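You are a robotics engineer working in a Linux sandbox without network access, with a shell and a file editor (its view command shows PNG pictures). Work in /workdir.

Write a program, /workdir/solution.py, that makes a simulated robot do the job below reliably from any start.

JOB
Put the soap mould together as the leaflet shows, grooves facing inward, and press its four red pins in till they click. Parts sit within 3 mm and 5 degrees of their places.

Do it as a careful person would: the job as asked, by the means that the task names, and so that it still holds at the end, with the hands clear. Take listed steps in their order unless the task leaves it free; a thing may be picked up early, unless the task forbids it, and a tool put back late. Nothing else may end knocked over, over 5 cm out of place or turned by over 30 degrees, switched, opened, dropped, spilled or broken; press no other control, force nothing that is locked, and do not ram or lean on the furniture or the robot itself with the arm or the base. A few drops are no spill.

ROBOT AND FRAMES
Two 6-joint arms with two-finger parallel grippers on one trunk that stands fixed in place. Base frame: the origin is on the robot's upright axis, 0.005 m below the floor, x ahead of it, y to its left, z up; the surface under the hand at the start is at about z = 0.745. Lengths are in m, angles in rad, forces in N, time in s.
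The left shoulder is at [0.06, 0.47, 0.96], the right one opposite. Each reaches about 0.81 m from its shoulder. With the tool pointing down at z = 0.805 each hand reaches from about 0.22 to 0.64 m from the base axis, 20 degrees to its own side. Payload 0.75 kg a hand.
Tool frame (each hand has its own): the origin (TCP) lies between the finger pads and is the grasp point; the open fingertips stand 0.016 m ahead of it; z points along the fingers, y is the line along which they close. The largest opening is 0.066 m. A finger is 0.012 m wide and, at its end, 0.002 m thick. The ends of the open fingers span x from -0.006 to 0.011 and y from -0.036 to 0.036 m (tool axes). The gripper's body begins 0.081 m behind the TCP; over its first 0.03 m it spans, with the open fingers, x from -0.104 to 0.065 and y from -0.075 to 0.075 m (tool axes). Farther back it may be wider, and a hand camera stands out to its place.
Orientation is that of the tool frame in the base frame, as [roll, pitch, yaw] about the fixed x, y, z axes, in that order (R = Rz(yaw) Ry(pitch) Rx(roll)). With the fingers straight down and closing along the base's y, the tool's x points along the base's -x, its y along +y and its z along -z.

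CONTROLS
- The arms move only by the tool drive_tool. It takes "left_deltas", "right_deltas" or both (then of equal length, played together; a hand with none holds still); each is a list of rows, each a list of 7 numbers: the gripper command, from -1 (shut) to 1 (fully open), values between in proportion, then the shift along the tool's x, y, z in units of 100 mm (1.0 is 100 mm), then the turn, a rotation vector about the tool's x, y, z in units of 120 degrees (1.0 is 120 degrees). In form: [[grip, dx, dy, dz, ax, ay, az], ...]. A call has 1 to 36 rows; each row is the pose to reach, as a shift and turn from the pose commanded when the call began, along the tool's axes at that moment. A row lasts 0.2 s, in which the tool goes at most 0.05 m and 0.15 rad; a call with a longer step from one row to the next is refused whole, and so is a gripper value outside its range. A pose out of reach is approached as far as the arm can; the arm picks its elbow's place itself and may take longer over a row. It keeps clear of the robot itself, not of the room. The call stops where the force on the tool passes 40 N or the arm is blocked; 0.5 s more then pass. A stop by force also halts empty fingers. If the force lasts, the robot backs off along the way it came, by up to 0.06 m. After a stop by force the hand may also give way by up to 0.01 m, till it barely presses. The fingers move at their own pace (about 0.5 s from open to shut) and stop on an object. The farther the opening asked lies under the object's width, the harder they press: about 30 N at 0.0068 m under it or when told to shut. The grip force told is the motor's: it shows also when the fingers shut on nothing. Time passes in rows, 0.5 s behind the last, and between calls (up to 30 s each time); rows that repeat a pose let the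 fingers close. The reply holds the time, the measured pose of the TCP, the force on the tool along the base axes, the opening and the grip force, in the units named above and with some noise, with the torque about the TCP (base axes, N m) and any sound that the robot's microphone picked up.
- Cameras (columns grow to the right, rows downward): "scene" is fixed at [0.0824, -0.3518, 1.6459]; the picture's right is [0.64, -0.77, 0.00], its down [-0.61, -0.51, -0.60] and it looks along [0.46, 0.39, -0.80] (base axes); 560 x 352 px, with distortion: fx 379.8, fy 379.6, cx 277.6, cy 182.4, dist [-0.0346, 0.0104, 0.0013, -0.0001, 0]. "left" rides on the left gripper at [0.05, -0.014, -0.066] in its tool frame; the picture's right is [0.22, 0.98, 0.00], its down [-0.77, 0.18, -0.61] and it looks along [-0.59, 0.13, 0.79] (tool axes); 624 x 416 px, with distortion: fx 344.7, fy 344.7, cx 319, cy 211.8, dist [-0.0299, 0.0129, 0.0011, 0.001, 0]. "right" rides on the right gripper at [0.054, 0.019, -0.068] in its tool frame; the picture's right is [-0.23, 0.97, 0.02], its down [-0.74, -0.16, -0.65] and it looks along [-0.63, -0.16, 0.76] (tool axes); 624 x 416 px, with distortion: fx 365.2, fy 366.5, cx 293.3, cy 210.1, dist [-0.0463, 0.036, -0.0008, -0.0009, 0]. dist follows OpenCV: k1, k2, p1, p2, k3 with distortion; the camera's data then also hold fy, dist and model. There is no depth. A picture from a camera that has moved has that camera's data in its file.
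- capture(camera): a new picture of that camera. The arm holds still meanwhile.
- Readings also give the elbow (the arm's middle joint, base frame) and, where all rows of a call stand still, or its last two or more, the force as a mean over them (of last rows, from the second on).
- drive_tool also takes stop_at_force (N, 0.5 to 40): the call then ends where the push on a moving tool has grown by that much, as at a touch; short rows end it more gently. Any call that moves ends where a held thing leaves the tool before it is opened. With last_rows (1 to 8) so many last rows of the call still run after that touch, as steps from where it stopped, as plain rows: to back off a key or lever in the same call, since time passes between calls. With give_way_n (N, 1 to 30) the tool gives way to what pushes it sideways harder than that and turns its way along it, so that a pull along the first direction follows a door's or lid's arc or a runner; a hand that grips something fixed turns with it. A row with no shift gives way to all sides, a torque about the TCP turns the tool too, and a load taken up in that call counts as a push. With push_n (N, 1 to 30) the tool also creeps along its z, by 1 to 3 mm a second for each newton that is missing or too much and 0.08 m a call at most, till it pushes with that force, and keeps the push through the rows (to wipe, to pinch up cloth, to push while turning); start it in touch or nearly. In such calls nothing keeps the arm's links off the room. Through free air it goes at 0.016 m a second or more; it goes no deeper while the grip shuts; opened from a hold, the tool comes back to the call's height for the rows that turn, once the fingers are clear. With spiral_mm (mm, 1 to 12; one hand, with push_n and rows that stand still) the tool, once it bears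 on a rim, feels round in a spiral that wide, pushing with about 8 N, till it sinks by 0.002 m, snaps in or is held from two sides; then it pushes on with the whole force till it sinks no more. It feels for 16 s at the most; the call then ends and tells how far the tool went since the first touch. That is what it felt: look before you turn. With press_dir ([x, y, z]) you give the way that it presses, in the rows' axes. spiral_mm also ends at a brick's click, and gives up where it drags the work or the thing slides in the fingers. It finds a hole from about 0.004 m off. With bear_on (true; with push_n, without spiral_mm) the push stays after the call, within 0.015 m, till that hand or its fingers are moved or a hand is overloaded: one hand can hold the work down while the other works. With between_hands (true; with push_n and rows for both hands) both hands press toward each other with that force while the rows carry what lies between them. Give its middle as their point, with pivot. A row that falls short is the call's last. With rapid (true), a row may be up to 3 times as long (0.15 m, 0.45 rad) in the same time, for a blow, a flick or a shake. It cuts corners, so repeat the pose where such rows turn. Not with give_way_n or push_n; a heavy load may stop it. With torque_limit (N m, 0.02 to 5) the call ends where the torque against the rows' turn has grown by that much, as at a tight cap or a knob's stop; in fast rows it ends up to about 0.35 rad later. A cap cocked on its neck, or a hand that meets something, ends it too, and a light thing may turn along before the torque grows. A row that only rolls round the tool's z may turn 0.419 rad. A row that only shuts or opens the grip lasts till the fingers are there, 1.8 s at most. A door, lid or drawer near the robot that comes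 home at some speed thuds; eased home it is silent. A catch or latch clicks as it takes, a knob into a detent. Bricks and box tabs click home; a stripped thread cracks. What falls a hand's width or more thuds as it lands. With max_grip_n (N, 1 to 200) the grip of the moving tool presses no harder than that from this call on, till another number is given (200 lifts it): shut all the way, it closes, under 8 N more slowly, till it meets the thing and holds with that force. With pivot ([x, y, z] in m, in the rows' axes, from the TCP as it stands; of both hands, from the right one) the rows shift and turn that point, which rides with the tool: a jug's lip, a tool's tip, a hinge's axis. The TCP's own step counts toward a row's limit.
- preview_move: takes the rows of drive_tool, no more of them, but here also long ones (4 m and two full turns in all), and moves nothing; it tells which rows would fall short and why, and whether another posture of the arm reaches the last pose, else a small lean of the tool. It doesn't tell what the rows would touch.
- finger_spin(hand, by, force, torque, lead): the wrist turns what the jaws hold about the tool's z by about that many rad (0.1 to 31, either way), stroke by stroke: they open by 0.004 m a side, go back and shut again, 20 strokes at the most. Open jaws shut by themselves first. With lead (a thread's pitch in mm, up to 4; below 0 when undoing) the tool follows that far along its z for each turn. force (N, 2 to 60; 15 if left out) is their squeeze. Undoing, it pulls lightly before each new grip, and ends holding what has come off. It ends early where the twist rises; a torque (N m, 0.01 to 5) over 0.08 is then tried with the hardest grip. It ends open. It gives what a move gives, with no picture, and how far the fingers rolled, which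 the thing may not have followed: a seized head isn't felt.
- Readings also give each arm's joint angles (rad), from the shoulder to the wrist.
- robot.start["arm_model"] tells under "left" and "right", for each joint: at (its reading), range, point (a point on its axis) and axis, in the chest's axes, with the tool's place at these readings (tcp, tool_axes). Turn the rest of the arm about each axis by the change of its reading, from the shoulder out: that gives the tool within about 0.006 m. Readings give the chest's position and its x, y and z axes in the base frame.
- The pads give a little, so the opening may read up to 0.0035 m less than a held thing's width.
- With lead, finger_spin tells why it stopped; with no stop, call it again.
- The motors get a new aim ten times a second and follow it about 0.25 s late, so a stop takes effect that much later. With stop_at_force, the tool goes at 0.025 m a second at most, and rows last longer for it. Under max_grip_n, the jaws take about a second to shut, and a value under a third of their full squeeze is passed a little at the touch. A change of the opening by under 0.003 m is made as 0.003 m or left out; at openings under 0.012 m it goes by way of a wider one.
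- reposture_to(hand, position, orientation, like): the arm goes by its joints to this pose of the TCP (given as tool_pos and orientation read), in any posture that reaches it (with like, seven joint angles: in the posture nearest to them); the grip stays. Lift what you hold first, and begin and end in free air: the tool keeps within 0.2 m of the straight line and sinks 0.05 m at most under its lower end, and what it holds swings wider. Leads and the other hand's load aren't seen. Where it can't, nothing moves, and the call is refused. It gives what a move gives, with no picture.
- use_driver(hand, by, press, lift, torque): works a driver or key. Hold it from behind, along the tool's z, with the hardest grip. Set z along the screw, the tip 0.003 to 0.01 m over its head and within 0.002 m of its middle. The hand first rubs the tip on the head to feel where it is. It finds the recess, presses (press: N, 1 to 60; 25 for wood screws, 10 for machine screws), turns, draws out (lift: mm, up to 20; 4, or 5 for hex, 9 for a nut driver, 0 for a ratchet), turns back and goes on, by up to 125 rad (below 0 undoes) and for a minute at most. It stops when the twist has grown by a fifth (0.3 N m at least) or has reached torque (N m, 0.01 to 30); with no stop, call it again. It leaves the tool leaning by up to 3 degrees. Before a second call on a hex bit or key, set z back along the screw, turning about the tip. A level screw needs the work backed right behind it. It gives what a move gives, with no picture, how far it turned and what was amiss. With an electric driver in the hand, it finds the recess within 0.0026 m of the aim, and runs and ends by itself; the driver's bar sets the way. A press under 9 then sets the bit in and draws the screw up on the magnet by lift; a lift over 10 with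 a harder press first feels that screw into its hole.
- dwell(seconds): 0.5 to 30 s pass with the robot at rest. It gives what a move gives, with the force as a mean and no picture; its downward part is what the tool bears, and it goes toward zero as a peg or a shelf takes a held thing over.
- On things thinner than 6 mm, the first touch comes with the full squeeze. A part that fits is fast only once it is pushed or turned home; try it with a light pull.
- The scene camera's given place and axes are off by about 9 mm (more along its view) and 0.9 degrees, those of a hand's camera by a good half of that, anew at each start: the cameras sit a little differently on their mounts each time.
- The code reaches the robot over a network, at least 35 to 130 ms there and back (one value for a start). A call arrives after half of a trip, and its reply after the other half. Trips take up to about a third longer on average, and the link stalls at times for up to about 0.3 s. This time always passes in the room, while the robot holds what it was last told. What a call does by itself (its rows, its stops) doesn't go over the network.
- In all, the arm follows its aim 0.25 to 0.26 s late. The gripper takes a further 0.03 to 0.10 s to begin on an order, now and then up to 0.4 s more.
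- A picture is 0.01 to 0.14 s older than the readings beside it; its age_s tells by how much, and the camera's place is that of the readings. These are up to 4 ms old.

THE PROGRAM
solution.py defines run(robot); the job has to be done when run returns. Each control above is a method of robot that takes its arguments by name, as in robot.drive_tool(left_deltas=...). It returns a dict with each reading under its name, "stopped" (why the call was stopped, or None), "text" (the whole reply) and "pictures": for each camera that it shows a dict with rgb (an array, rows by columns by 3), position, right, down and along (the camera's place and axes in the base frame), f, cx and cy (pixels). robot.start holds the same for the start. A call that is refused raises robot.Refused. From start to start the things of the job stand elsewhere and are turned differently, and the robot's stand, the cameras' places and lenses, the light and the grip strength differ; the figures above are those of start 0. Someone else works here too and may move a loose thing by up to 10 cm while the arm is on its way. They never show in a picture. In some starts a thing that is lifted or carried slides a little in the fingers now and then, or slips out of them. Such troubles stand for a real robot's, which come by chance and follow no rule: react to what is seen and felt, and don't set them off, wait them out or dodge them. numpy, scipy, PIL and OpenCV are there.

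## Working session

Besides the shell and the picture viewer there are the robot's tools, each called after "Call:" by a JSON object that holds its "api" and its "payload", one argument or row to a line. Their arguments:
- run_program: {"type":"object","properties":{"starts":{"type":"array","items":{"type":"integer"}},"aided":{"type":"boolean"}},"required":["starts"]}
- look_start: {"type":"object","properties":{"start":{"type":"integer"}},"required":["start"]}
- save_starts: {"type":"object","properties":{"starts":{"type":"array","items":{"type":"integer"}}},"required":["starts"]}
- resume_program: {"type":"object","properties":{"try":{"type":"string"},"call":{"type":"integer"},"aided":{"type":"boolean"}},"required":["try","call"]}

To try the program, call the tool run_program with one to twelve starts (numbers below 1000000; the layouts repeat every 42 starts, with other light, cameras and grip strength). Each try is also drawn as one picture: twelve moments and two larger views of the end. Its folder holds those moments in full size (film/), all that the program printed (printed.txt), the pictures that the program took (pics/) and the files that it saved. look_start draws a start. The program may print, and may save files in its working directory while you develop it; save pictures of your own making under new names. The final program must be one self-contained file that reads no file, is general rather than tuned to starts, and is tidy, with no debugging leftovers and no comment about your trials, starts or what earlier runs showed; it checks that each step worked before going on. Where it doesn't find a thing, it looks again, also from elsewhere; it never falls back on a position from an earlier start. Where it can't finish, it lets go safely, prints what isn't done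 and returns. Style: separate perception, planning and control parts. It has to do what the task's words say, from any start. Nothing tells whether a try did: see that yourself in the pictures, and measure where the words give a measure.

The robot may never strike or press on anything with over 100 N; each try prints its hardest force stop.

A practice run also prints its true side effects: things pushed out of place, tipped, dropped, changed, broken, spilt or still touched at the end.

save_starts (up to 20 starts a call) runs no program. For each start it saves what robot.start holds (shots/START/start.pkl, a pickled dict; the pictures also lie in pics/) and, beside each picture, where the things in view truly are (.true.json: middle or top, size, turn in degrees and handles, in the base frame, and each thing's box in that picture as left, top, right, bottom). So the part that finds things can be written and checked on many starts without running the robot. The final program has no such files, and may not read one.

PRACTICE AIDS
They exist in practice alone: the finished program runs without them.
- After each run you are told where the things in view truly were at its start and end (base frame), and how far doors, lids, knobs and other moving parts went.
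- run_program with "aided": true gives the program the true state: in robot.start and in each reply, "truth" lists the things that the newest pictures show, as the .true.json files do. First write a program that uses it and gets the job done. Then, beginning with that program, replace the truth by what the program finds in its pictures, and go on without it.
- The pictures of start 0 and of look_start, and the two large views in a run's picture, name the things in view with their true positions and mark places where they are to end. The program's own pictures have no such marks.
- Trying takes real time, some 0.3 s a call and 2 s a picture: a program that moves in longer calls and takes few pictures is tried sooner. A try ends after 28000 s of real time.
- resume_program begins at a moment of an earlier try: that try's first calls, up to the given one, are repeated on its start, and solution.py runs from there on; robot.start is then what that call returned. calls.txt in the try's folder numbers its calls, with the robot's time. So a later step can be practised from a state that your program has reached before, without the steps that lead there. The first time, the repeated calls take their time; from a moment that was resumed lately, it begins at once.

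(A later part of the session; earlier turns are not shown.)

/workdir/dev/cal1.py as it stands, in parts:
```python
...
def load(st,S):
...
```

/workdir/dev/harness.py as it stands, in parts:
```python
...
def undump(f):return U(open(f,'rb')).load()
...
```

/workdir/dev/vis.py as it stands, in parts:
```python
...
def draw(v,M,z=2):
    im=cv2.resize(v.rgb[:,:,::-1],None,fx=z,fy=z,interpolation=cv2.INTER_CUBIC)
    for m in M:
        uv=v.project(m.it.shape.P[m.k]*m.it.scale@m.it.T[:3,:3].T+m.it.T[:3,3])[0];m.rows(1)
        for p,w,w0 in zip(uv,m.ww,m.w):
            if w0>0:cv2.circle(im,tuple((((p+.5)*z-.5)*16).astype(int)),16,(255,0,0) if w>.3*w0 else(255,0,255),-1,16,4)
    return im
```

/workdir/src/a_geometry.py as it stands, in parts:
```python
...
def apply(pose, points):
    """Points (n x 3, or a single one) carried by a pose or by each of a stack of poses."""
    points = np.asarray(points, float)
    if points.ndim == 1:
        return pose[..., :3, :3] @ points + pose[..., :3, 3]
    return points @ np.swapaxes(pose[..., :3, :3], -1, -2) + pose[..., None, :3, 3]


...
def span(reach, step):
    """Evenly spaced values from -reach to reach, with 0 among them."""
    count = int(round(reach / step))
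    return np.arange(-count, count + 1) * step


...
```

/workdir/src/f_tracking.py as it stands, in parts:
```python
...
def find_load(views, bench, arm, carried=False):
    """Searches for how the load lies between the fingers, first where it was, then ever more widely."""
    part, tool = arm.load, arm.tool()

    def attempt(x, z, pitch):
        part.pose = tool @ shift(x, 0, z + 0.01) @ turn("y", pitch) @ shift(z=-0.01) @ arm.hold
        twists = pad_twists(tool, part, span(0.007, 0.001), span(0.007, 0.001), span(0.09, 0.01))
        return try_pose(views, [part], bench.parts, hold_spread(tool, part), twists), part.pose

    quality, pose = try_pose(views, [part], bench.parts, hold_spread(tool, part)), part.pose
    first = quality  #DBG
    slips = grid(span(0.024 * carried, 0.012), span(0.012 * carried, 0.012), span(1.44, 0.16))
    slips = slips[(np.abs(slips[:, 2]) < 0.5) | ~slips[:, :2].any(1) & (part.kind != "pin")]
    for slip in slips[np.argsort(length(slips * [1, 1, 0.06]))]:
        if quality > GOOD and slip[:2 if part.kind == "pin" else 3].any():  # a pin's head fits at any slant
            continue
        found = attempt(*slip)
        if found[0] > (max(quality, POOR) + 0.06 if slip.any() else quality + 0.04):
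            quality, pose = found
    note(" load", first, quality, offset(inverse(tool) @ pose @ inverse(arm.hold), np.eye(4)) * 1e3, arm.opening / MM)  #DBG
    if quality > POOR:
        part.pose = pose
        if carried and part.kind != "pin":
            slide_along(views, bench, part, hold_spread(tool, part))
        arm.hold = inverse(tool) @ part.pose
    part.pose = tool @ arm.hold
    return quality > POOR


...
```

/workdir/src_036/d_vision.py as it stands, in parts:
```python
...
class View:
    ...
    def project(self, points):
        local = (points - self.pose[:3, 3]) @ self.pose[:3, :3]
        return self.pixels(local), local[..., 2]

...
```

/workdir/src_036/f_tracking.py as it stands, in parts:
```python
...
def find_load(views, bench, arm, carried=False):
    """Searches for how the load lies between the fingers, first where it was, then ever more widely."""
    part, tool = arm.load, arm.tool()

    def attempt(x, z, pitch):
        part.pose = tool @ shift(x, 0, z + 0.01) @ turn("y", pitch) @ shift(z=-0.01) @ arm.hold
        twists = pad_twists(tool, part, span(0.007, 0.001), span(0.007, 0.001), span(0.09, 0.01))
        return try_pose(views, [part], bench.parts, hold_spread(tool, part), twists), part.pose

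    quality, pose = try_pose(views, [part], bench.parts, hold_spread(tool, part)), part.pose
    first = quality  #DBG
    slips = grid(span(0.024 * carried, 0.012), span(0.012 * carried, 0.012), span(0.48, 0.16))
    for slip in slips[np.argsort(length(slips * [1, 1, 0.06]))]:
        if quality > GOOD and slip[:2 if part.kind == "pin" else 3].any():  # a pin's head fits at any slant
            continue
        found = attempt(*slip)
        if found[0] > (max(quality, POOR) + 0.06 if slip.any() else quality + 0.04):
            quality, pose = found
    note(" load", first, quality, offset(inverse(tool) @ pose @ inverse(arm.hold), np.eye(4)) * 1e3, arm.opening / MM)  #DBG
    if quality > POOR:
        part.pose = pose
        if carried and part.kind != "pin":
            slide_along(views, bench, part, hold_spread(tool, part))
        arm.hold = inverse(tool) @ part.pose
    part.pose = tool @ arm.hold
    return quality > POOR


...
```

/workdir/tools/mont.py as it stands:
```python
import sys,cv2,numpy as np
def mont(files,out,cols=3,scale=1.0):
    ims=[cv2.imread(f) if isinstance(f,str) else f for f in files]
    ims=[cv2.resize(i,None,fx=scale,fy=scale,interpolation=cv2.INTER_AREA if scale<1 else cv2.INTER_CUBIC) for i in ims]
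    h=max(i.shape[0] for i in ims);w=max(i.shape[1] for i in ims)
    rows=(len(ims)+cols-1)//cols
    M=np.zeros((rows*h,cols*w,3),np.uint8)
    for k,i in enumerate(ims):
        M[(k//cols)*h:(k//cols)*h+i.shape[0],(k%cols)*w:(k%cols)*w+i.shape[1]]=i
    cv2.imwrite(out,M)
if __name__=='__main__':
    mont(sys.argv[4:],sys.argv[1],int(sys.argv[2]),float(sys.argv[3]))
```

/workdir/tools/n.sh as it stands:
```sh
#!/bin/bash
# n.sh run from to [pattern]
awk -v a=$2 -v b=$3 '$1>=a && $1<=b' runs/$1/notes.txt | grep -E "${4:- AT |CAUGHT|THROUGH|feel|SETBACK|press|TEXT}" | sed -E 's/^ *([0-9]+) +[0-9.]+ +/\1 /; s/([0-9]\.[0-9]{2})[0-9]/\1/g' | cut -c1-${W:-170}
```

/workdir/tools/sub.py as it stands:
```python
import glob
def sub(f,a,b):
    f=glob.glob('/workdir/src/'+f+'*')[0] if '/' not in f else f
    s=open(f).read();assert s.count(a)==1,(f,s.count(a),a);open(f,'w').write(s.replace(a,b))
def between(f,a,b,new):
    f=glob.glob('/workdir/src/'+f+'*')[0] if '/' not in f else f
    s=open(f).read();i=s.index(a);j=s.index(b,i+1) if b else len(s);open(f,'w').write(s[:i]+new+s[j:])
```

View /workdir/tmp/a.png

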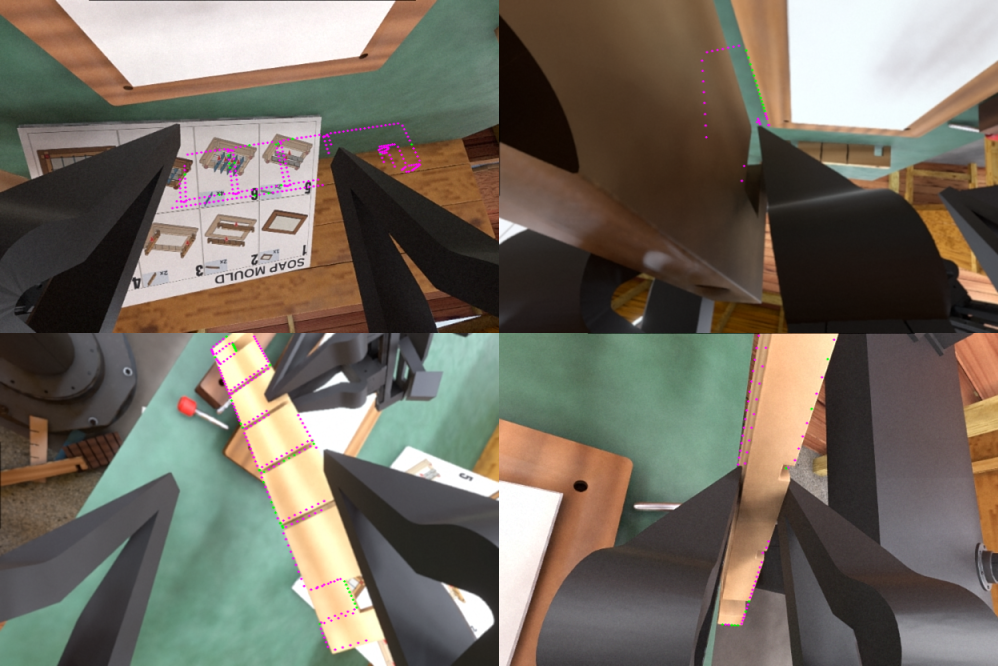

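```bash
cd /workdir && cp src/f_tracking.py tmp/f.bak && cat > tmp/e.py <<'E'
exec(open('tools/sub.py').read())
sub('f_','''span(1.44, 0.16))
    slips = slips[(np.abs(slips[:, 2]) < 0.5) | ~slips[:, :2].any(1) & (part.kind != "pin")]
''','''span(0.48, 0.16))
''')
E
python tmp/e.py; cat tools/ov.sh; tools/ov.sh 038 | cut -c1-330; for s in 154 156; do W=200 tools/n.sh 038_start$s 0 110 . | grep -vE "guess|CHECK|ROUTE|costs|follow|slide|draw|far side" | head -12; done
```

```text
#!/bin/bash
# ov.sh RUN : one line per start
for r in runs/$1_*; do echo -n "${r#runs/}: "; grep -E "ROUTE|THROUGH|SETBACK|snap|CRASH|END|thud|force" $r/notes.txt | sed -E 's/^ *([0-9]+) +[0-9.]+ +/\1 /; s/^[0-9]+ THROUGH .* attempt (.*)/\1/; s/^([0-9]+) ROUTE ([0-9]+)\.. (.)[a-z]* ?(.)[a-z]* pick (.).*/|\1 \3\4\2\5/; s/^[0-9]+ ROUTE .* hand over.*/>/; s/^[0-9]+ ROUTE .* put down.*/_/; s/^[0-9]+ ROUTE .* fit . (.).*/#\1:/; s/^([0-9]+) SETBACK (the |there is )?(.*)/[\1 \3]/; s/^.*heard: snap.*/*/; s/^([0-9]+) .*thud.*/(\1 thud)/; s/^([0-9]+) TEXT.*force.*/(\1 F)/; s/cannot be made out in the/unseen/; s/long divider/ld/; s/short divider/sd/; s/ arm cannot reach that far/ reach/; s/END cpu ([0-9]+).* real ([0-9]+).*/END \1 \2/' | tr '\n' ' '; echo; done
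038_start146: |79 lw0L #0: 0 |119 lw0L #1: 0 |160 sw0L #1: 0 |216 sw0L #0: 3 |355 pn0R #3: 6 * |529 pn2L (535 F) #2: 0 * |592 pn3R #1: 0 * |659 pn5L _ |679 pn0L #0: 0 [722 left hand met something] * |779 ld5R > #0: 2 |883 ld3R #1: 0 |943 sd6R > #2: 1 0 |1039 sd7R > #1: 0 0 |1111 sd7R #3: 1 0 |1184 sd7R > #0: 0 0 1263 END 239 246
038_start147: |82 lw6L > #0: 0 |145 lw2L #1: 0 |199 sw1L #1: 0 |259 sw5L > #0: 0 |330 pn0R #2: 0 * |399 pn0R #3: 0 * |458 pn1R #1: 1 * |535 pn6L _ |555 pn0L #0: 0 * |620 ld1R #0: 1 |701 ld0R #1: 0 |752 sd0R #3: 0 0 |803 sd1R #2: 1 0 |882 sd1R #1: 0 0 |950 sd5R #0: 1 0 1056 END 193 2079 
038_start148: |108 lw5L > #0: 0 |162 lw0L #1: 1 |223 sw0L #1: 1 |340 sw5L > #0: 0 |429 pn0L #2: 0 * |495 pn3R #1: 2 * |594 pn4L _ |613 pn0L #0: 1 (696 F) * |721 pn5R #3: 0 * |786 ld0R #0: 0 |847 ld0R #1: 4 |1002 sd0R #1: 0 0 |1067 sd0R #2: 0 0 |1120 sd0R #3: 0 0 |1186 sd1R #0: 7 0 1408 END 255 2704 
038_start149: |79 lw7L > #0: 0 |137 lw3L #1: 0 |182 sw2L #1: 0 |248 sw6L > #0: 0 |330 pn0L #2: 0 * |399 pn3R #3: 0 * |464 pn4R #0: 0 * |524 pn5L [526 pin is not where it was] |556 pn7L > #1: 1 * |652 ld0R #0: 0 |702 ld0R #1: 0 |757 sd0R #2: 0 0 |822 sd0R #3: 0 0 |886 sd0R #1: 0 0 |949 sd5R #0: 0 0 1029 END 223 2074 
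038_start150: |80 lw11L #0: 0 [125 long wall does not sit in its place] |155 lw15L #0: [173 long wall has slid too far in the fingers] _ |187 lw10L [189 long wall is not where it was] |243 lw21L > #0: [274 long wall unseen right hand] #0: [286 long wall unseen right hand] #0: [298 long wall unseen right hand] _ (303 thud) (304 t
038_start151: |82 lw6L > #0: 0 |137 lw3L #1: 0 |186 sw6L _ |207 sw1L #1: 0 |272 sw7L > #0: 0 |345 pn2R #0: 0 * |408 pn2R #3: 0 * |471 pn5L > #1: 0 * |548 pn5R > #2: 0 * |633 ld0R #0: 0 |689 ld0R #1: 0 |753 sd0R #3: 0 0 |826 sd0R #2: 3 0 |946 sd1R #1: 0 0 |1012 sd3R #0: 0 0 1094 END 200 2094 
038_start152: |100 lw9L > #0: 0 [159 long wall does not sit in its place] |185 lw0L #1: 0 |233 sw0L #1: 1 |324 sw9L _ |342 sw5L > #0: 1 (437 F) [437 right hand met something] [504 short wall does not drop home] |546 pn1R #3: 0 * |610 pn1L #0: 0 * |671 pn1R #1: 1 * |745 pn2R #2: 0 * |808 ld7R #0: 0 [857 ld does not sit in its pla
038_start153: |81 lw5L > #0: 0 |149 lw5L _ |169 lw0L #1: 0 |218 sw0L #1: 0 |284 sw7L > #0: 0 |367 pn0R #1: 1 * |445 pn1R #3: 0 * |507 pn2R #2: 0 * |572 pn8L _ |592 pn0L #0: 0 * |655 ld0R #0: 2 |729 ld0R #1: 0 |789 sd0R #3: 0 0 |845 sd0R #2: 0 0 |905 sd1R #1: 2 0 |985 sd1R #0: 0 0 1053 END 192 2054 
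038_start154: [52 pictures of the base disagree] |140 lw6L > #0: 0 |194 lw0L #1: 0 |239 sw0L #1: 1 |332 sw5L > #0: 0 
038_start155: |80 lw5L > #0: 0 |130 lw0L #1: 0 |172 sw0L #1: 0 |231 sw5L > #0: 0 |313 pn0L #0: 1 * |398 pn2R #3: 0 * |459 pn5R _ |481 pn0R #1: 0 * |545 pn5R > #2: 0 * |619 ld0R #0: 0 |672 ld0R #1: 0 |722 sd0R #2: 0 0 |782 sd0R #3: 1 0 |854 sd0R #1: 0 0 |922 sd3R #0: 0 0 995 END 213 2036 
038_start156: [52 pictures of the base disagree] |132 lw10L > #0: 0 |184 lw0L #1: 0 |232 sw2L #1: 0 |306 sw5L > #0: 0 |411 pn0R #1: 0 * |470 pn0L #0: [623 pin does not go in] #0: 5 [752 pin does not sit in its place] |782 pn1L #2: 0 * |844 pn1R #3: 0 * |909 pn3L #0: 1 * |986 ld1R #0: 0 |1043 ld0R #1: 0 |1094 sd0R #3: 0 0 |1150 s
038_start157: |79 lw1L #0: 0 |124 lw0L #1: 0 |169 sw0L #1: 0 
6 base 0.72 [454.9 -100.1 761.8]
52 SETBACK the pictures of the base disagree
57 base 0.26 [443.2 -21.3 761.8]
60 base 0.15 [378.9 220.9 761.8]
63 base 0.20 [420.4 -28.3 761.8]
66 base 0.85 [439.9 -42.7 761.8]
6 base 0.91 [487.3 -18.3 761.8]
52 cal 22 6 5 1.67 0.97
52 cal 22 14 12 0.76 0.97
52 cal 22 15 11 0.79 0.97
52 SETBACK the pictures of the base disagree
57 base 1.04 [484.2 -72.9 761.8]
105 cal 22 22 22 0.80 0.97
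105 cal 22 22 22 0.82 0.97
105 cal 22 22 22 0.82 0.97
106 leaflet 0.52
```

```bash
cd /workdir && W=130 tools/n.sh 038_start156 470 782 'ROUTE|SETBACK| AT |CAUGHT|THROUGH|watcher|PLACED pin|seated pin 0' | sed 's/push//' | awk '{printf "%s%s", $0, (NR%3?" | ":"\n")}'; echo; W=130 tools/n.sh 038_start146 355 529 'ROUTE|SETBACK| AT |CAUGHT|THROUGH|watcher|PLACED pin' | sed 's/push//' | awk '{printf "%s%s", $0, (NR%3?" | ":"\n")}'
```

```text
470 ROUTE 0.5 pin pick L h56 a48d at [421.1 138.1] | 478 ROUTE 0.4 pin fit L 0 | 479 watcher 0.92 0.50 [22.6 125.6 133.8]
482 AT 50.47 [2.4 -4.1 26.9]  -0.02  | 486 AT 50.47 [1.1 -0.1 24.5]  -1.10  | 493 AT 50.47 [-0.1 -1.2 6.6]  0.39 
500 AT 50.47 [1.7 -0.1 0.8]  2.99  | 500 CAUGHT pin 0 51.70 [1.0] [1.0] | 505 AT 50.47 [1.0 0.7 23.8]  -0.61 
512 AT 50.47 [-0.4 0.4 4.1]  0.11  | 517 AT 50.47 [0.5 0.9 0.5]  2.19  | 517 CAUGHT pin 0 51.70 [1.0] [1.0]
522 AT 50.47 [0.2 0.4 23.9]  0.11  | 529 AT 50.47 [0.0 -0.6 4.9]  0.18  | 540 AT 50.47 [1.3 0.9 0.4]  3.07 
540 CAUGHT pin 0 51.70 [1.0] [1.0] | 545 AT 50.47 [0.1 0.6 24.8]  -0.58  | 552 AT 50.47 [-0.8 1.4 5.3]  -0.02 
562 AT 50.47 [1.1 -0.2 0.5]  2.04  | 562 CAUGHT pin 0 51.70 [1.0] [1.0] | 567 AT 50.47 [0.7 0.9 24.1]  -0.37 
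574 AT 50.47 [-0.1 0.7 6.3]  0.02  | 584 AT 50.47 [1.0 0.4 -0.2]  3.56  | 584 CAUGHT pin 0 51.70 [1.0] [1.0]
590 AT 50.47 [0.3 1.0 24.4]  0.09  | 597 AT 50.47 [-0.9 1.2 5.8]  0.27  | 606 AT 50.47 [1.6 2.8 0.1]  3.96 
606 CAUGHT pin 0 51.70 [1.0] [1.0] | 611 AT 50.47 [-2.2 -0.7 21.6]  -0.12  | 617 AT 50.47 [0.4 0.1 6.2]  0.24 
621 AT 50.47 [1.2 -0.0 -0.2]  2.45  | 621 CAUGHT pin 0 51.70 [1.0] [1.0] | 623 SETBACK the pin does not go in
628 PLACED pin 1 True [0.8 1.3 0.3 0.6 0.6 0.3] | 628 seated pin 0 [22.8 18.8 -0.1 1.5 -1.2 -1.7 -2.2 -2.1] | 628 ROUTE 2.4 pin fit L 0
629 watcher 0.92 0.50 [28.2 168.9 75.9] | 633 AT 50.47 [0.2 2.8 37.5]  0.09  | 637 AT 50.47 [-0.2 0.1 25.3]  1.08 
644 AT 50.47 [-0.1 -0.4 4.1]  0.46  | 648 AT 50.47 [0.2 0.2 1.0]  2.78  | 648 CAUGHT pin 0 51.70 [1.0] [1.0]
653 AT 50.47 [-0.4 -0.3 24.8]  0.13  | 659 AT 50.47 [1.7 0.3 7.4]  -0.19  | 666 AT 50.47 [2.4 1.9 1.1]  2.40 
666 CAUGHT pin 0 51.70 [1.0] [1.0] | 671 AT 50.47 [0.9 -0.1 25.3]  -6.30  | 678 AT 50.47 [-0.1 -0.2 5.0]  1.01 
683 AT 50.47 [0.8 0.9 1.1]  4.98  | 683 CAUGHT pin 0 51.70 [1.0] [1.0] | 688 AT 50.47 [0.3 1.6 24.2]  1.32 
695 AT 50.47 [0.8 -0.0 4.4]  0.25  | 702 AT 50.47 [1.1 0.5 1.3]  3.42  | 702 CAUGHT pin 0 51.70 [1.0] [1.0]
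707 AT 50.47 [-0.1 0.5 25.2]  0.15  | 714 AT 50.47 [0.8 -1.3 4.8]  -0.62  | 719 AT 50.47 [0.3 1.0 1.3]  2.79 
719 CAUGHT pin 0 51.70 [1.0] [1.0] | 724 AT 50.47 [-5.6 -0.2 25.3]  -0.11  | 731 AT 50.47 [-0.0 -0.6 4.2]  0.86 
740 AT 50.47 [0.7 1.8 -1.9]  -4.73  | 744 AT 50.47 [0.8 2.1 -3.9]  -0.56 BLIND | 744 THROUGH pin 0 51.70 [0.0] attempt 5
748 watcher 1.70 0.94 [86.7 -93.4 133.0] | 752 seated pin 0 [2.8 11.3 10.3 16.7 15.5 7.9 -1.0 -1.3] | 752 SETBACK the pin does not sit in its place
782 PLACED pin 1 True [0.7 1.1 0.4 0.7 0.2 0.4] | 782 seated pin 0 [5.2 42.2 43.1 33.5 27.8 10.1 2.4 2.1] | 782 PLACED pin 0 False [3.8 3.7 4.7 4.7 4.5 4.7]
782 seated pin 0 [15.7 11.7 35.6 39.4 28.1 0.8 1.5 0.9] | 782 ROUTE 1.9 pin pick L h55 a25d at [551.5 47.0] | 
355 ROUTE 0.9 pin pick R h59 a60u at [271.3 -101.1] | 364 ROUTE 0.6 pin fit R 3 | 365 watcher 0.66 0.58 [-87.4 -102.3 58.0]
368 AT 52.67 [-0.3 3.3 31.8]  0.12  | 372 AT 52.67 [1.6 0.9 24.8]  0.87  | 378 AT 52.67 [-3.0 2.2 6.5]  0.04 
384 AT 52.67 [-0.9 -0.9 0.7]  3.43  | 384 CAUGHT pin 3 51.70 [1.0] [1.0] | 389 AT 52.67 [0.6 -1.5 26.1]  0.03 
396 AT 52.67 [-0.7 1.3 4.6]  0.86  | 406 AT 52.67 [-2.7 1.8 0.8]  2.06  | 406 CAUGHT pin 3 51.70 [1.0] [1.0]
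411 AT 52.67 [3.1 0.3 24.8]  -0.24  | 418 AT 52.67 [-1.1 2.0 5.0]  -0.08  | 426 AT 52.67 [0.5 1.8 0.6]  2.60 
426 CAUGHT pin 3 51.70 [1.0] [1.0] | 431 AT 52.67 [0.5 -0.9 25.5]  -0.14  | 438 AT 52.67 [-1.7 1.4 5.6]  1.01 
442 AT 52.67 [0.2 0.4 0.6]  4.49  | 442 CAUGHT pin 3 51.70 [1.0] [1.0] | 447 AT 52.67 [0.7 -2.3 24.4]  1.24 
454 AT 52.67 [-1.5 1.8 5.7]  -0.05  | 462 AT 52.67 [0.4 1.0 0.7]  4.92  | 462 CAUGHT pin 3 51.70 [1.0] [1.0]
467 AT 52.67 [1.8 -2.7 24.8]  0.57  | 473 AT 52.67 [-1.5 2.5 8.7]  0.59  | 478 AT 52.67 [-1.0 1.2 0.9]  3.09 
478 CAUGHT pin 3 51.70 [1.0] [1.0] | 483 AT 52.67 [1.4 -1.6 24.3]  -0.37  | 489 AT 52.67 [-0.5 2.5 8.7]  0.20 
495 AT 52.67 [-0.6 2.8 -1.8]  1.51  | 499 AT 52.67 [-0.4 3.1 -2.1]  3.09  | 499 THROUGH pin 3 51.70 [0.0] attempt 6
508 watcher 1.72 0.72 [98.6 16.7 103.9] | 511 PLACED pin 3 False [0.5 0.6 26.4 1.1 -2.1 26.3] | 529 ROUTE 2.1 pin pick L h59 a60u at [318.6 267.1]
```

```bash
cd /workdir && export OPENBLAS_NUM_THREADS=1; cat > dev/tipshow.py <<'E'
# tipshow.py run:call ... : zoom on the held pin's tip, raw and with the fit
exec(open('/workdir/dev/load.py').read())
ims=[];Z=3
for a in sys.argv[1:]:
    d,c=a.split(':');views,part,parts=undump(glob.glob(f'runs/{d}/k_{int(c):04d}_*')[0])[:3]
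    for v in views:
        u,w=(v.project(apply(part.pose,[0,0,.018]))[0]*Z).astype(int);u=np.clip(u-170,0,624*Z-340);w=np.clip(w-170,0,416*Z-340)
        ims+=[draw(v,p,parts,Z)[w:w+340,u:u+340] for p in ([],parts)]
mont(ims,'/workdir/tmp/a.png',4,1.0)
E
python dev/tipshow.py 038_start156:{517,648,740} 038_start146:{442,495}
```

```text
(no output)
```

View /workdir/tmp/a.png

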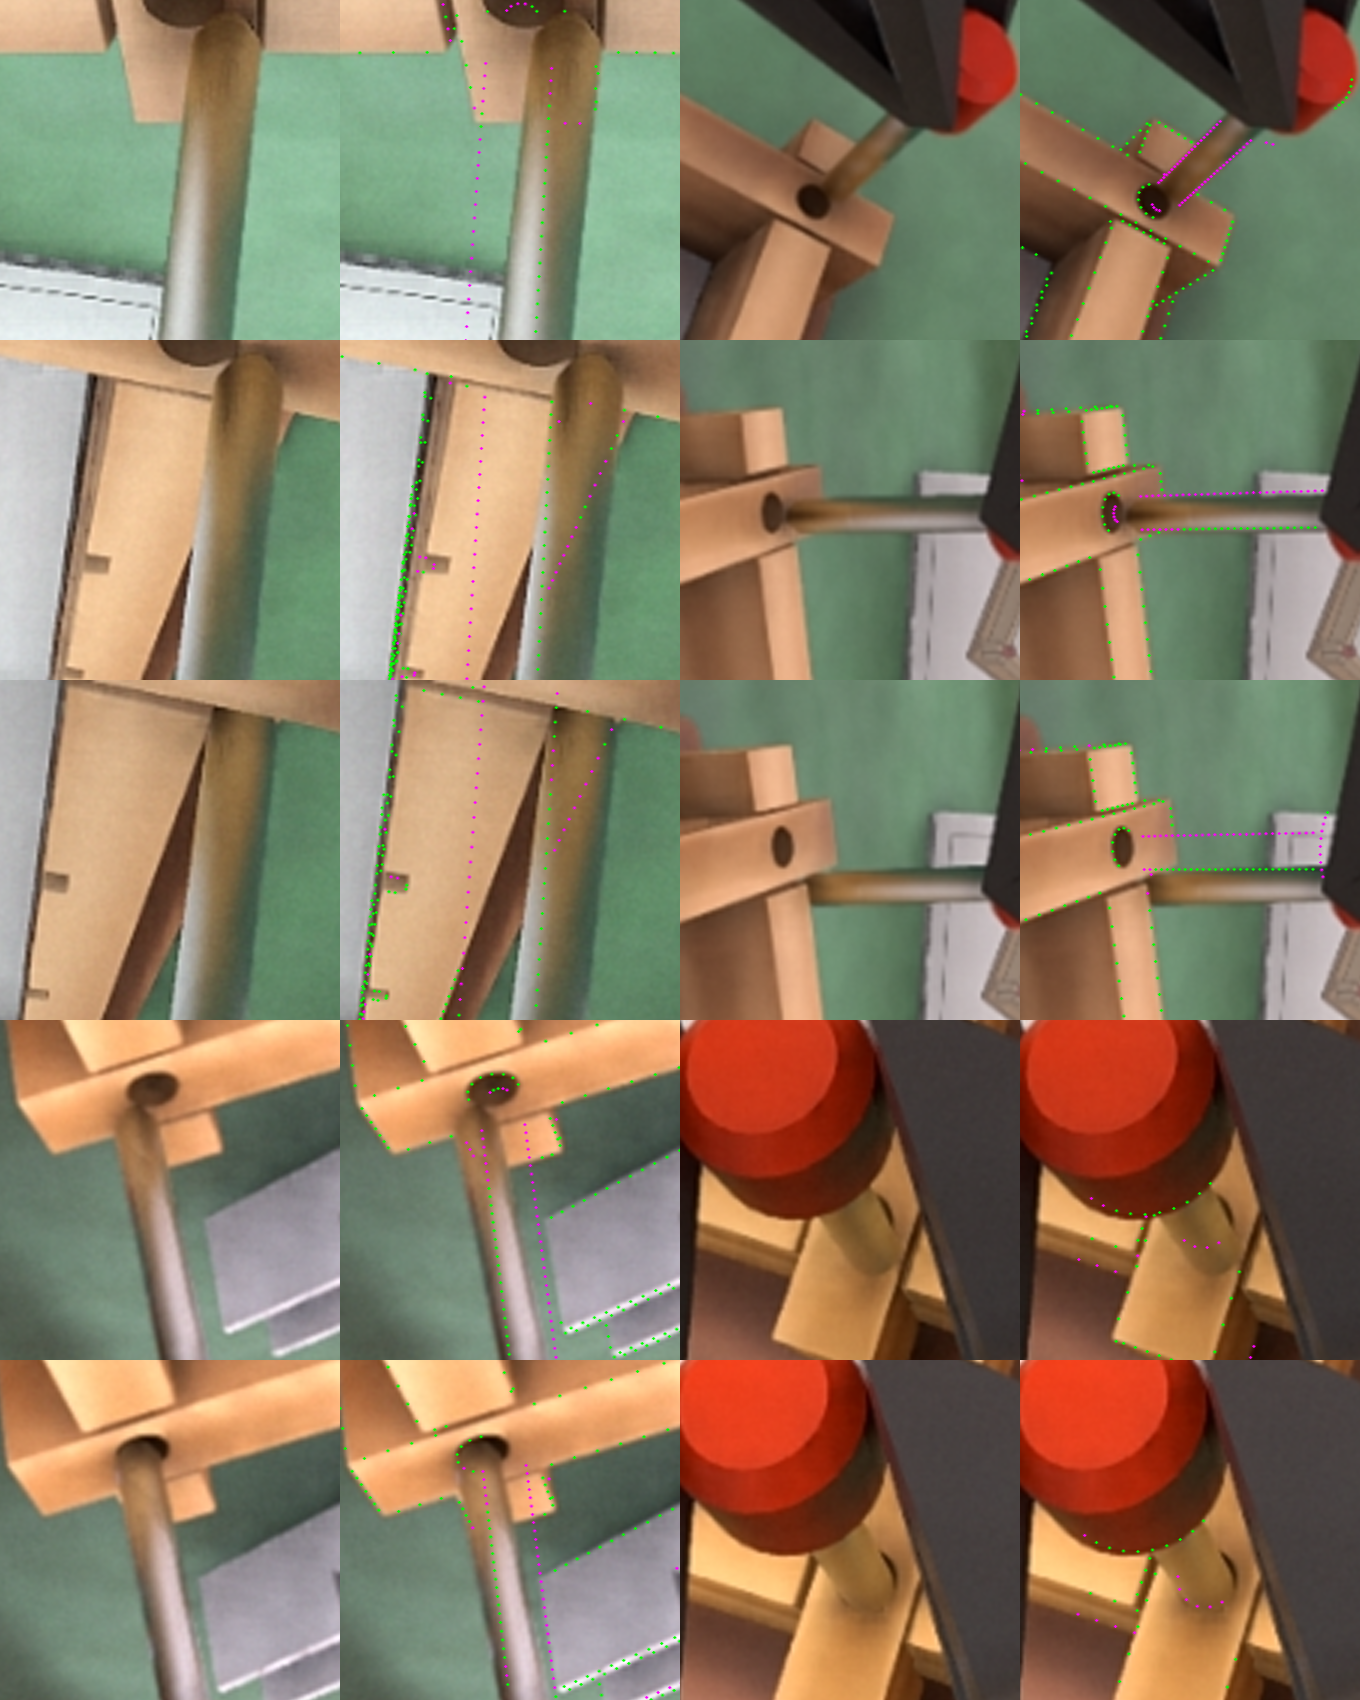

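```bash
cd /workdir && cat src/d_*.py; sed -n 14,135p src/c_*.py
```

```text
# ==================================================================================================
# Perception: fitting the models' edges to pictures
# ==================================================================================================

# Log colour to brightness, red against green, and yellow against blue.
OPPONENT = np.array([[1 / 3, 1 / 3, 1 / 3], [1.2, -1.2, 0], [0.5, 0.5, -1]], np.float32)
# Passes of a fit: how many pixels to search across each edge, and the shrinking match widths.
FINE = ((5, (2, 1.5, 1)), (3, (1, 0.8, 0.8)))
WIDE = ((12, (6, 5, 4, 3, 2)),) + FINE
CAMERA_SLACK = (0.6 * MM, 0.002)  # how far a calibrated camera may be from where it is reckoned

# How materials look: where each of the three tones, taken against the mat, fades in and out.
LOOKS = {"mat": ((-1.0, -0.6, 0.4, 0.7), (-9, -8, -0.16, -0.08), (-0.25, -0.15, 0.15, 0.3)),
         "wall": ((-0.4, 0.5, 8, 9), (-0.1, 0.0, 0.65, 0.85), (0.12, 0.25, 8, 9)),
         "white": ((-0.2, 0.7, 8, 9), (-0.2, -0.1, 0.12, 0.22), (-0.2, -0.1, 0.12, 0.22)),
         "blue": ((-0.8, 0.5, 8, 9), (-9, -8, -0.15, -0.05), (-9, -8, -0.17, -0.08)),
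         "block": ((-9, -8, 0.6, 0.9), (0.0, 0.1, 0.65, 0.85), (-0.1, 0.05, 0.6, 0.8)),
         "red": ((-1.6, -1.0, 8, 9), (0.55, 0.85, 8, 9), (-9, -8, 1.5, 2.0))}


def tone(rgb):
    return np.log(np.asarray(rgb, np.float32) + 12) @ OPPONENT.T


TONES = tone(list(COLOURS.values()))


def is_white(tones):
    return length(tones[..., 1:] - TONES[MATERIAL["white"], 1:]) < 0.01


def spread(position, angle):
    """Covariance of a twist that is equally unsure in all directions."""
    return np.diag([position ** 2] * 3 + [angle ** 2] * 3)


def flat_spread(position, yaw, height=0.05 * MM, tilt=1e-4):
    """Covariance of the twist of a thing that stands on a level surface."""
    return np.diag(np.square([position, position, height, tilt, tilt, yaw]))


def camera_pose(picture):
    axes = np.array([picture["right"], picture["down"], picture["along"]]).T
    return frame(Rotation.from_matrix(axes).as_matrix(), picture["position"])


class View:
    """A picture with its camera's pose and a mask of where the robot hides the table."""

    def __init__(self, picture, arms, arm=None):
        self.rgb = np.ascontiguousarray(picture["rgb"], np.uint8)
        self.focal = np.array([picture["f"], picture.get("fy", picture["f"])])
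        self.centre = np.array([picture["cx"], picture["cy"]])
        self.distortion = np.array(picture.get("dist", np.zeros(5)))
        self.arm, self.reckoned = arm, camera_pose(picture)
        self.postures = {each: (each.joints, each.opening) for each in arms}
        self.reckon()

    @property
    def joints(self):
        return self.postures[self.arm][0]

    def reckon(self):
        """Works out the camera's pose and the mask from the arms' present calibration."""
        self.pose = self.reckoned = self.arm.camera(self.joints) if self.arm else self.reckoned
        self.hidden = np.zeros(self.rgb.shape[:2], np.uint8)
        for arm, posture in self.postures.items():
            self.hide(arm, *posture)
        self.hidden = cv2.dilate(self.hidden, np.ones((7, 7), np.uint8))
        self.hidden[:2] = self.hidden[-2:] = self.hidden[:, :2] = self.hidden[:, -2:] = 1

    def hide(self, arm, joints, opening):
        tool, heights = arm.tool(joints), np.linspace(FINGER[0, 0], FINGER[-1, 0], 16)
        for finger in finger_points(opening, heights):
            pixels, depth = self.project(apply(tool, finger).reshape(4, -1, 3))
            for k in range(len(heights) - 1):
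                corners = pixels[:, k:k + 2][depth[:, k:k + 2] > 0.004]
                if len(corners) > 2:
                    hull = cv2.convexHull(np.round(corners).astype(np.int32))
                    cv2.fillConvexPoly(self.hidden, hull, 1)
                    cv2.polylines(self.hidden, [hull], True, 1, 7 if arm is self.arm else 1)
        if arm is not self.arm:
            centres, radii = arm.balls(joints, opening)
            body = apply(inverse(tool), centres)[:, 2] < -0.065
            for pixel, depth, radius in zip(*self.project(centres[body]), radii[body]):
                if depth > radius:
                    size = 1.1 * radius * self.focal[0] / depth
                    cv2.circle(self.hidden, (int(pixel[0]), int(pixel[1])), int(size), 1, -1)

    def pixels(self, local):
        """Where points given in the camera's frame fall in the picture."""
        depth = np.maximum(local[..., 2], 1e-3)
        x, y = local[..., 0] / depth, local[..., 1] / depth
        k1, k2, p1, p2, k3 = self.distortion
        r = np.minimum(x * x + y * y, 1.8)
        gain, near = 1 + r * (k1 + r * (k2 + r * k3)), r < 1.8
        bent = np.stack([x * gain + near * (2 * p1 * x * y + p2 * (r + 2 * x * x)),
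                         y * gain + near * (p1 * (r + 2 * y * y) + 2 * p2 * x * y)], -1)
        return bent * self.focal + self.centre

    def project(self, points):
        local = (points - self.pose[:3, 3]) @ self.pose[:3, :3]
        return self.pixels(local), local[..., 2]

    def shows(self, pixels):
        rows, columns = self.hidden.shape
        u = np.clip(pixels[..., 0] + 0.5, 0, columns - 1).astype(int)
        v = np.clip(pixels[..., 1] + 0.5, 0, rows - 1).astype(int)
        return self.hidden[v, u] == 0

    def cover(self, parts):
        """A mask of where some parts lie in the picture."""
        mask = np.zeros(self.hidden.shape, np.float32)
        for pixels, depth in (self.project(part.corners) for part in parts):
            if depth.min() > 0.02:
                cv2.fillConvexPoly(mask, cv2.convexHull(np.int32(pixels)), 1)
        return mask

    def colours(self, pixels):
        return cv2.remap(self.rgb, pixels.astype(np.float32), None, cv2.INTER_LINEAR,
                         borderMode=cv2.BORDER_REPLICATE).astype(np.float32)

    def likeness(self, material):
        """How much each pixel looks like a material, from 0 to 1."""
        tones = tone(cv2.GaussianBlur(self.rgb, (0, 0), 2 if material == "mat" else 0.6))
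        tint = self.arm.tint if self.arm else 0
        tones[..., 1] -= tint / 2  # as likely the camera's as the mat's own
        pallor = max(tint / 2 - 0.02, 0)
        green = tones[::4, ::4][(tones[::4, ::4, 1] < pallor - 0.1) & (self.hidden[::4, ::4] == 0)]
        tones -= (np.median(green, 0) if len(green) > 200 else TONES[MATERIAL["mat"]]) * [1, 0, 0.6]
        tones[..., 1] -= pallor * (material == "mat")
        tones[self.rgb[..., 0] > 244, 1:] += 0.13 * (material == "wall")  # overexposed wood looks pale
        fades = [np.interp(tones[..., k], bounds, (0, 1, 1, 0)) for k, bounds in enumerate(LOOKS[material])]
        return np.prod(fades, 0, np.float32)


def cast_rays(eye, rays, parts):
    """How far each ray goes till it meets a part, and the tone expected there."""
    reach, tones = np.full(len(rays), np.inf), np.tile(TONES[MATERIAL["mat"]], (len(rays), 1))
    for part in parts:
        shape, axes = part.shape, part.pose[:3, :3]
        origin, local = (eye - part.pose[:3, 3]) @ axes / part.scale, rays @ axes / part.scale + 1e-12
        near = np.nonzero(box_entry(origin, local, shape.low, shape.high)[0] < reach)[0]
        if not len(near):
            continue
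        entry, by_axis = box_entry(origin, local[near, None], shape.boxes[:, 0], shape.boxes[:, 1])
        first = np.nonzero(entry.min(1) < reach[near])[0]
        box, hit = entry[first].argmin(1), near[first]
        reach[hit], axis = entry[first, box], by_axis[first, box].argmax(1)
        level = origin[axis] + local[hit, axis] * reach[hit]
        recessed = (level > shape.low[axis] + 1e-4) & (level < shape.high[axis] - 1e-4)
        tones[hit] = TONES[shape.materials[box]]
        tones[hit, 0] -= (np.abs(axes[2, axis]) < 0.5) * (0.5 + 0.35 * recessed)
    return reach, tones


class Trace:
    """A part's visible edge samples in one view, with the picture's edges found across them."""

    def __init__(self, view, part, scene, radius):
        self.view, self.part, self.radius = view, part, radius
        eye = view.pose[:3, 3]
        blockers = [p for p in scene if p is not part] + ([] if part.kind == "pin" else [part])
        rows = part.shape.outline(apply(inverse(part.pose), eye) / part.scale)
        points = apply(part.pose, rows[:, :3] * part.scale)
        pixels, depth = view.project(points)
        tangents, rays = rows[:, 3:6] @ part.pose[:3, :3].T, unit(points - eye)
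        across = np.cross(tangents, rays)
        keep = np.nonzero(view.shows(pixels) & (depth > 0.02) & (length(across) > 0.25))[0]
        if len(keep):
            keep = keep[cast_rays(eye, rays[keep], blockers)[0] > length(points[keep] - eye) - 0.6 * MM]
        self.count = len(keep)
        if not self.count:
            return
        rows, points, rays, across = rows[keep], points[keep], rays[keep], across[keep]
        aside = unit(across) * 1.5 / view.focal[0]
        left, right = np.split(cast_rays(eye, np.r_[rays + aside, rays - aside], blockers)[1], 2)
        paint = rows[:, 7].astype(int)
        left[paint != UNPAINTED] = TONES[paint[paint != UNPAINTED]]
        self.local, self.origin = rows[:, :3], pixels[keep]
        self.weight = rows[:, 6] * length(across) * (length(left - right) > 0.05)
        self.weight[is_white(left) & is_white(right)] *= 0.5
        along = unit(view.project(points + 1e-4 * tangents[keep])[0] - self.origin)
        coarseness = np.maximum(part.shape.softness * view.focal[0] / depth[keep, None], 1)
        self.normal = along[:, ::-1] * [1, -1] / coarseness
        self.find_edges(along * coarseness, left[:, None], right[:, None])

    def find_edges(self, along, left, right):
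        """Rates colour steps across each sample by how well they agree with the expected step."""
        steps = span(self.radius + 2, 0.5)
        line = self.origin[:, None] + along[:, None, ::-1] * [1, -1] * steps[:, None]
        profile = sum(self.view.colours(line + k * along[:, None]) for k in (-0.8, 0, 0.8)) / 3
        after, before = (profile[:, 4:] + profile[:, 3:-1]) / 2, (profile[:, :-4] + profile[:, 1:-3]) / 2
        change = (2 * (after - before) / (after + before + 24)) @ OPPONENT.T
        size = length(change) + 1e-6
        expected, least = left - right, 0.0
        if self.part.kind == "pin":  # it is glossy, and may show against anything
            expected, least = (left - tone(before)) * [0.25, 1, 1], 0.25
        agreement = np.clip(((change * unit(expected)).sum(2) / size - 0.1) / 0.6, least, 1)
        response = agreement * size ** 2 / (size ** 2 + 0.01) * self.view.shows(line[:, 2:-2])
        self.response = response[:, 1:-1]
        slope = length(after - before)
        a, b, c = slope[:, :-2], slope[:, 1:-1], slope[:, 2:]
        peak = (b > a) & (b >= c)
        place = np.where(peak, steps[3:-3] + 0.25 * (a - c) / np.minimum(a - 2 * b + c, -1e-6), 999)
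        best = np.argsort(-self.response * peak, axis=1)[:, :4]
        self.strength = np.take_along_axis(self.response * peak, best, 1)
        self.place = np.take_along_axis(place, best, 1)

    def match(self, width):
        """Pairs each sample with an edge; gives the misses in pixels and how much each counts."""
        view = self.view
        self.points = apply(self.part.pose, self.local * self.part.scale)
        pixels, depth = view.project(self.points)
        misses = ((pixels - self.origin) * self.normal).sum(1)[:, None] - self.place
        belief = self.strength * np.exp(-0.5 * np.minimum((misses / width) ** 2, 60))
        best = np.arange(self.count), belief.argmax(1)
        slant = (self.points - view.pose[:3, 3]) @ view.pose[:3, :2] / depth[:, None]
        pull = np.c_[self.normal, -(self.normal * slant).sum(1)] * (view.focal[0] / depth)[:, None]
        self.pull = pull @ view.pose[:3, :3].T
        return misses[best], self.weight * belief[best] ** 2 / (belief.sum(1) + 0.05)

    def slopes(self, pivot):
        """How the last misses change when the part moves by a twist about the pivot."""
        return np.c_[self.pull, np.cross(self.points - pivot, self.pull)]


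def trace_all(views, parts, scene, radius):
    traces = (Trace(view, part, scene, radius) for view in views for part in parts)
    return [trace for trace in traces if trace.count]


@dataclass
class Fit:
    """How well the pictures bear out a fit."""
    traces: list
    information: np.ndarray  # from the pictures alone, on the twists of the groups, then the views

    def evidence(self, *parts, width=1.0):
        """The weight of the edge samples that were found, and of all that should show."""
        traces = [t for t in self.traces if not parts or t.part in parts]
        return sum(t.match(width)[1].sum() for t in traces), sum(t.weight.sum() for t in traces)

    def quality(self, *parts):
        found, expected = self.evidence(*parts)
        return found / (expected + 15)


def fit(views, scene, groups=(), fixed=(), passes=FINE, slack=CAMERA_SLACK):
    """Adjusts the views' poses and those of some groups of parts until the edges agree.

    A group is a list of parts that move as one, with the covariance of its first part's twist.
    The fixed parts only serve to place the cameras; the scene's parts may hide others.
    """
    slot = {part: k for k, (parts, _) in enumerate(groups) for part in parts}
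    movers = [parts[0] for parts, _ in groups] + list(views)
    homes = [parts[0].pose for parts, _ in groups] + [view.reckoned for view in views]
    priors = np.linalg.inv([covariance for _, covariance in groups] + [spread(*slack)] * len(views))
    blocks = np.arange(6 * len(movers)).reshape(-1, 6)
    for radius, widths in passes:
        traces = trace_all(views, [*slot, *fixed], scene, radius)
        for width in widths:
            normal, push = np.zeros((blocks.size, blocks.size)), np.zeros(blocks.size)
            for trace in traces:
                miss, weight = trace.match(width)
                slopes, block = -trace.slopes(trace.view.pose[:3, 3]), blocks[movers.index(trace.view)]
                if trace.part in slot:
                    k = slot[trace.part]
                    slopes = np.c_[slopes, trace.slopes(movers[k].pose[:3, 3])]
                    block = np.r_[block, blocks[k]]
                weighted = slopes.T * weight / width ** 2
                normal[np.ix_(block, block)] += weighted @ slopes
                push[block] -= weighted @ miss
            information = normal.copy()
            strays = offset(np.array([mover.pose for mover in movers]), np.array(homes))
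            for block, prior, stray in zip(blocks, priors, strays):
                normal[np.ix_(block, block)] += prior
                push[block] -= prior @ stray
            twists = np.linalg.solve(normal, push).reshape(-1, 6)
            for (parts, _), twist in zip(groups, twists):
                move_together(parts, nudge(parts[0].pose, twist))
            for view, twist in zip(views, twists[len(groups):]):
                view.pose = nudge(view.pose, twist)
    return Fit(traces, information)


def move_together(parts, pose):
    """Gives the first part this pose, and carries the others along."""
    motion = pose @ inverse(parts[0].pose)
    for part in parts[1:]:
        part.pose = motion @ part.pose
    parts[0].pose = pose


def best_twist(views, parts, scene, twists, pivot, radius, blur=2):
    """Of many small twists of some parts about a pivot, the one that lays most edges on edges."""
    traces = trace_all(views, parts, scene, radius)
    if not traces:
        return np.zeros(6)
    for trace in traces:
        trace.match(1.0)
    slopes = np.concatenate([trace.slopes(pivot) for trace in traces])
    response = np.concatenate([trace.response * trace.weight[:, None] for trace in traces])
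    stride = 1 + len(slopes) * len(twists) // 4_000_000
    slopes, response = slopes[::stride], response[::stride].astype(np.float32)
    response = cv2.GaussianBlur(cv2.dilate(response, np.ones((1, 2 * blur + 1))), (4 * blur + 1, 1), blur)
    response[:, [0, -1]] = 0
    column = np.clip(2 * (twists @ slopes.T + radius) + 0.5, 0, response.shape[1] - 1).astype(np.int16)
    modesty = 1 - 0.08 * length(twists / (np.abs(twists).max(0) + 1e-3))
    return twists[(response[np.arange(len(slopes)), column].sum(1) * modesty).argmax()]
DIVIDER_THICKNESS, DIVIDER_HEIGHT, SLOT_WIDTH, SLOT_DEPTH = 3.0, 36.9, 3.6, 19.3
PIN_LENGTH, PIN_RADIUS, HEAD_LENGTH, HEAD_RADIUS = 70.0, 3.55, 18.3, 9.55
RIM, LAP, SHAFT = BOARD[2] + WALL_HEIGHT, WALL_HEIGHT - NOTCH_DEPTH, PIN_LENGTH - HEAD_LENGTH
PIN_SLOPE = (HEAD_RADIUS - PIN_RADIUS) / SHAFT  # of a pin that lies flat
PIN_RIMS = ((1.8, 0.0, "steel", -90, -20),  # radius, z, material, how the faces below and above it slope
            (9.2, 52.0, "red", -90, 0), (9.55, 67.0, "red", 0, 45), (6.6, 70.0, "red", 45, 90))
BLOCK, HOLDER = (172.3, 34.3, 32.0), (176.3, 95.6, 18.6)
HOLDER_FLOOR = 8.8
LEAFLET, LEAFLET_LEAN = (460.0, 30.0, 350.0), 33 * DEG  # generous: it is only to be kept clear of

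# The colours by which edges are told; the block is darker, but shows against its own shadow.
COLOURS = {"mat": (95, 140, 105), "wall": (230, 170, 105), "board": (185, 128, 90),
           "white": (235, 235, 232), "blue": (95, 160, 215), "red": (220, 50, 60),
           "steel": (190, 185, 180), "block": (235, 175, 135), "holder": (80, 60, 52),
           "hole": (45, 30, 20)}
MATERIAL = {name: index for index, name in enumerate(COLOURS)}
UNPAINTED = -1


def edge_samples(points, tangents, weight, paint=UNPAINTED):
    """Rows of point, tangent, weight, and the material that is known to lie on the left."""
    rows = np.empty((len(points), 8))
    rows[:, :3], rows[:, 3:6], rows[:, 6], rows[:, 7] = points * MM, tangents, weight, paint
    return rows


def circle(count):
    """Radial and tangential unit vectors round the z axis."""
    spokes = turn("z", np.arange(count) * 2 * np.pi / count)
    return spokes[:, :3, 0], spokes[:, :3, 1]


class Shape:
    """A rigid shape: boxes that fill it, and sample points on its edges."""
    softness = 0.0  # how blurred its edges look

    def __init__(self):
        self.boxes = np.empty((0, 2, 3))
        self.materials = np.empty(0, int)
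        self.samples = np.empty((0, 8))

    @property
    def material(self):
        return list(COLOURS)[self.materials[0]]

    def outline(self, eye):
        """The edge samples that may show from this point of view."""
        return self.samples

    def add_box(self, low, high, material):
        self.boxes = np.concatenate([self.boxes, np.array([[low, high]]) * MM])
        self.materials = np.append(self.materials, MATERIAL[material])
        self.low, self.high = self.boxes[:, 0].min(0), self.boxes[:, 1].max(0)

    def add_edge(self, start, end, weight, trim):
        size, along = length(end - start), unit(end - start)
        trim = min(trim, size / 2)
        count = max(1, round((size - 2 * trim) / (1.2 if size < 6 else 2 if size < 20 else 4)))
        places = trim + (np.arange(count) + 0.5) / count * (size - 2 * trim)
        self.samples = np.r_[self.samples, edge_samples(start + np.outer(places, along), along, weight)]

    def add_holes(self, centres, radius):
        radial, tangent = circle(14)
        rims = [edge_samples(c + radius * radial, tangent, 1.5, MATERIAL["hole"]) for c in centres]
        self.samples = np.vstack([self.samples, *rims])
        return self

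    def add_solid(self, size, material, cuts=(), floor=0.0, trim=1.0, top=1.0, foot=0.3, upright=1.0):
        """A block less some box-shaped cuts; top, foot and upright weigh its kinds of edges."""
        low = np.array([-size[0] / 2, -size[1] / 2, floor])
        bounds = np.clip(np.reshape([(low, low + size), *cuts], (-1, 3)), low, low + size)
        planes = [np.unique(column) for column in bounds.T]
        middles = np.stack(np.meshgrid(*[(p[1:] + p[:-1]) / 2 for p in planes], indexing="ij"), -1)
        filled = np.ones(middles.shape[:3], bool)
        for cut_low, cut_high in cuts:
            filled &= ~((middles > cut_low) & (middles < cut_high)).all(-1)
        for i, layer in enumerate(filled):
            j, k = np.nonzero(layer)
            self.add_box((planes[0][i], planes[1][j.min()], planes[2][k.min()]),
                         (planes[0][i + 1], planes[1][j.max() + 1], planes[2][k.max() + 1]), material)
        for axis in range(3):
            cells = np.moveaxis(np.pad(filled, 1), axis, 2).astype(int)
            convex = cells[1:, 1:] + cells[:-1, 1:] + cells[1:, :-1] + cells[:-1, :-1] == 1
            ends = np.argwhere(np.diff(convex, axis=2))
            ends = np.insert(ends[:, :2], axis, ends[:, 2], axis=1)
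            for start, end in np.stack([planes[k][ends[:, k]] for k in range(3)], -1).reshape(-1, 2, 3):
                weight = upright if axis == 2 else foot if start[2] == floor else top
                if weight:
                    self.add_edge(start, end, weight, trim)
        return self


class PinShape(Shape):
    """A round pin, whose outline depends on the point of view."""
    softness = 0.8 * MM

    def __init__(self):
        super().__init__()
        neck, head = PIN_LENGTH - HEAD_LENGTH, 0.95 * HEAD_RADIUS
        self.add_box((-PIN_RADIUS, -PIN_RADIUS, 0), (PIN_RADIUS, PIN_RADIUS, neck), "steel")
        self.add_box((-head, -head, neck), (head, head, PIN_LENGTH), "red")

    def outline(self, eye):
        eye, neck, up = eye / MM, PIN_LENGTH - HEAD_LENGTH, np.array([0, 0, 1.0])
        facing, rows = unit(eye * [1, 1, 0]), []
        for sign in (-1, 1):
            aside = sign * np.cross(up, facing)
            shaft = PIN_RADIUS * aside + np.outer(np.arange(6, neck - 1, 1.5), up)
            to_head, rays = (neck + HEAD_LENGTH / 2) * up - shaft, unit(eye - shaft)
            clear = length(np.cross(to_head, rays)) > 1.3 * HEAD_RADIUS
            rows.append(edge_samples(shaft[clear], sign * up, 0.5, MATERIAL["steel"]))
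            flank = HEAD_RADIUS * aside + np.outer(np.arange(neck + 2, PIN_LENGTH - 3.5, 1.2), up)
            rows.append(edge_samples(flank, sign * up, 1.0, MATERIAL["red"]))
        for radius, height, material, *slopes in PIN_RIMS:
            radial, tangent = circle(int(8 + 3.4 * radius))
            rim = radius * radial + height * up
            lower, upper = (((np.cos(slope) * radial + np.sin(slope) * up) * (eye - rim)).sum(1) > 0
                            for slope in np.radians(slopes))
            shows = (lower != upper) & ((height > neck + 2) | (radial @ facing > -0.9))
            way = np.where(upper, 1, -1)[shows, None]
            rows.append(edge_samples(rim[shows], way * tangent[shows], 1.0, MATERIAL[material]))
        return np.vstack(rows)
```

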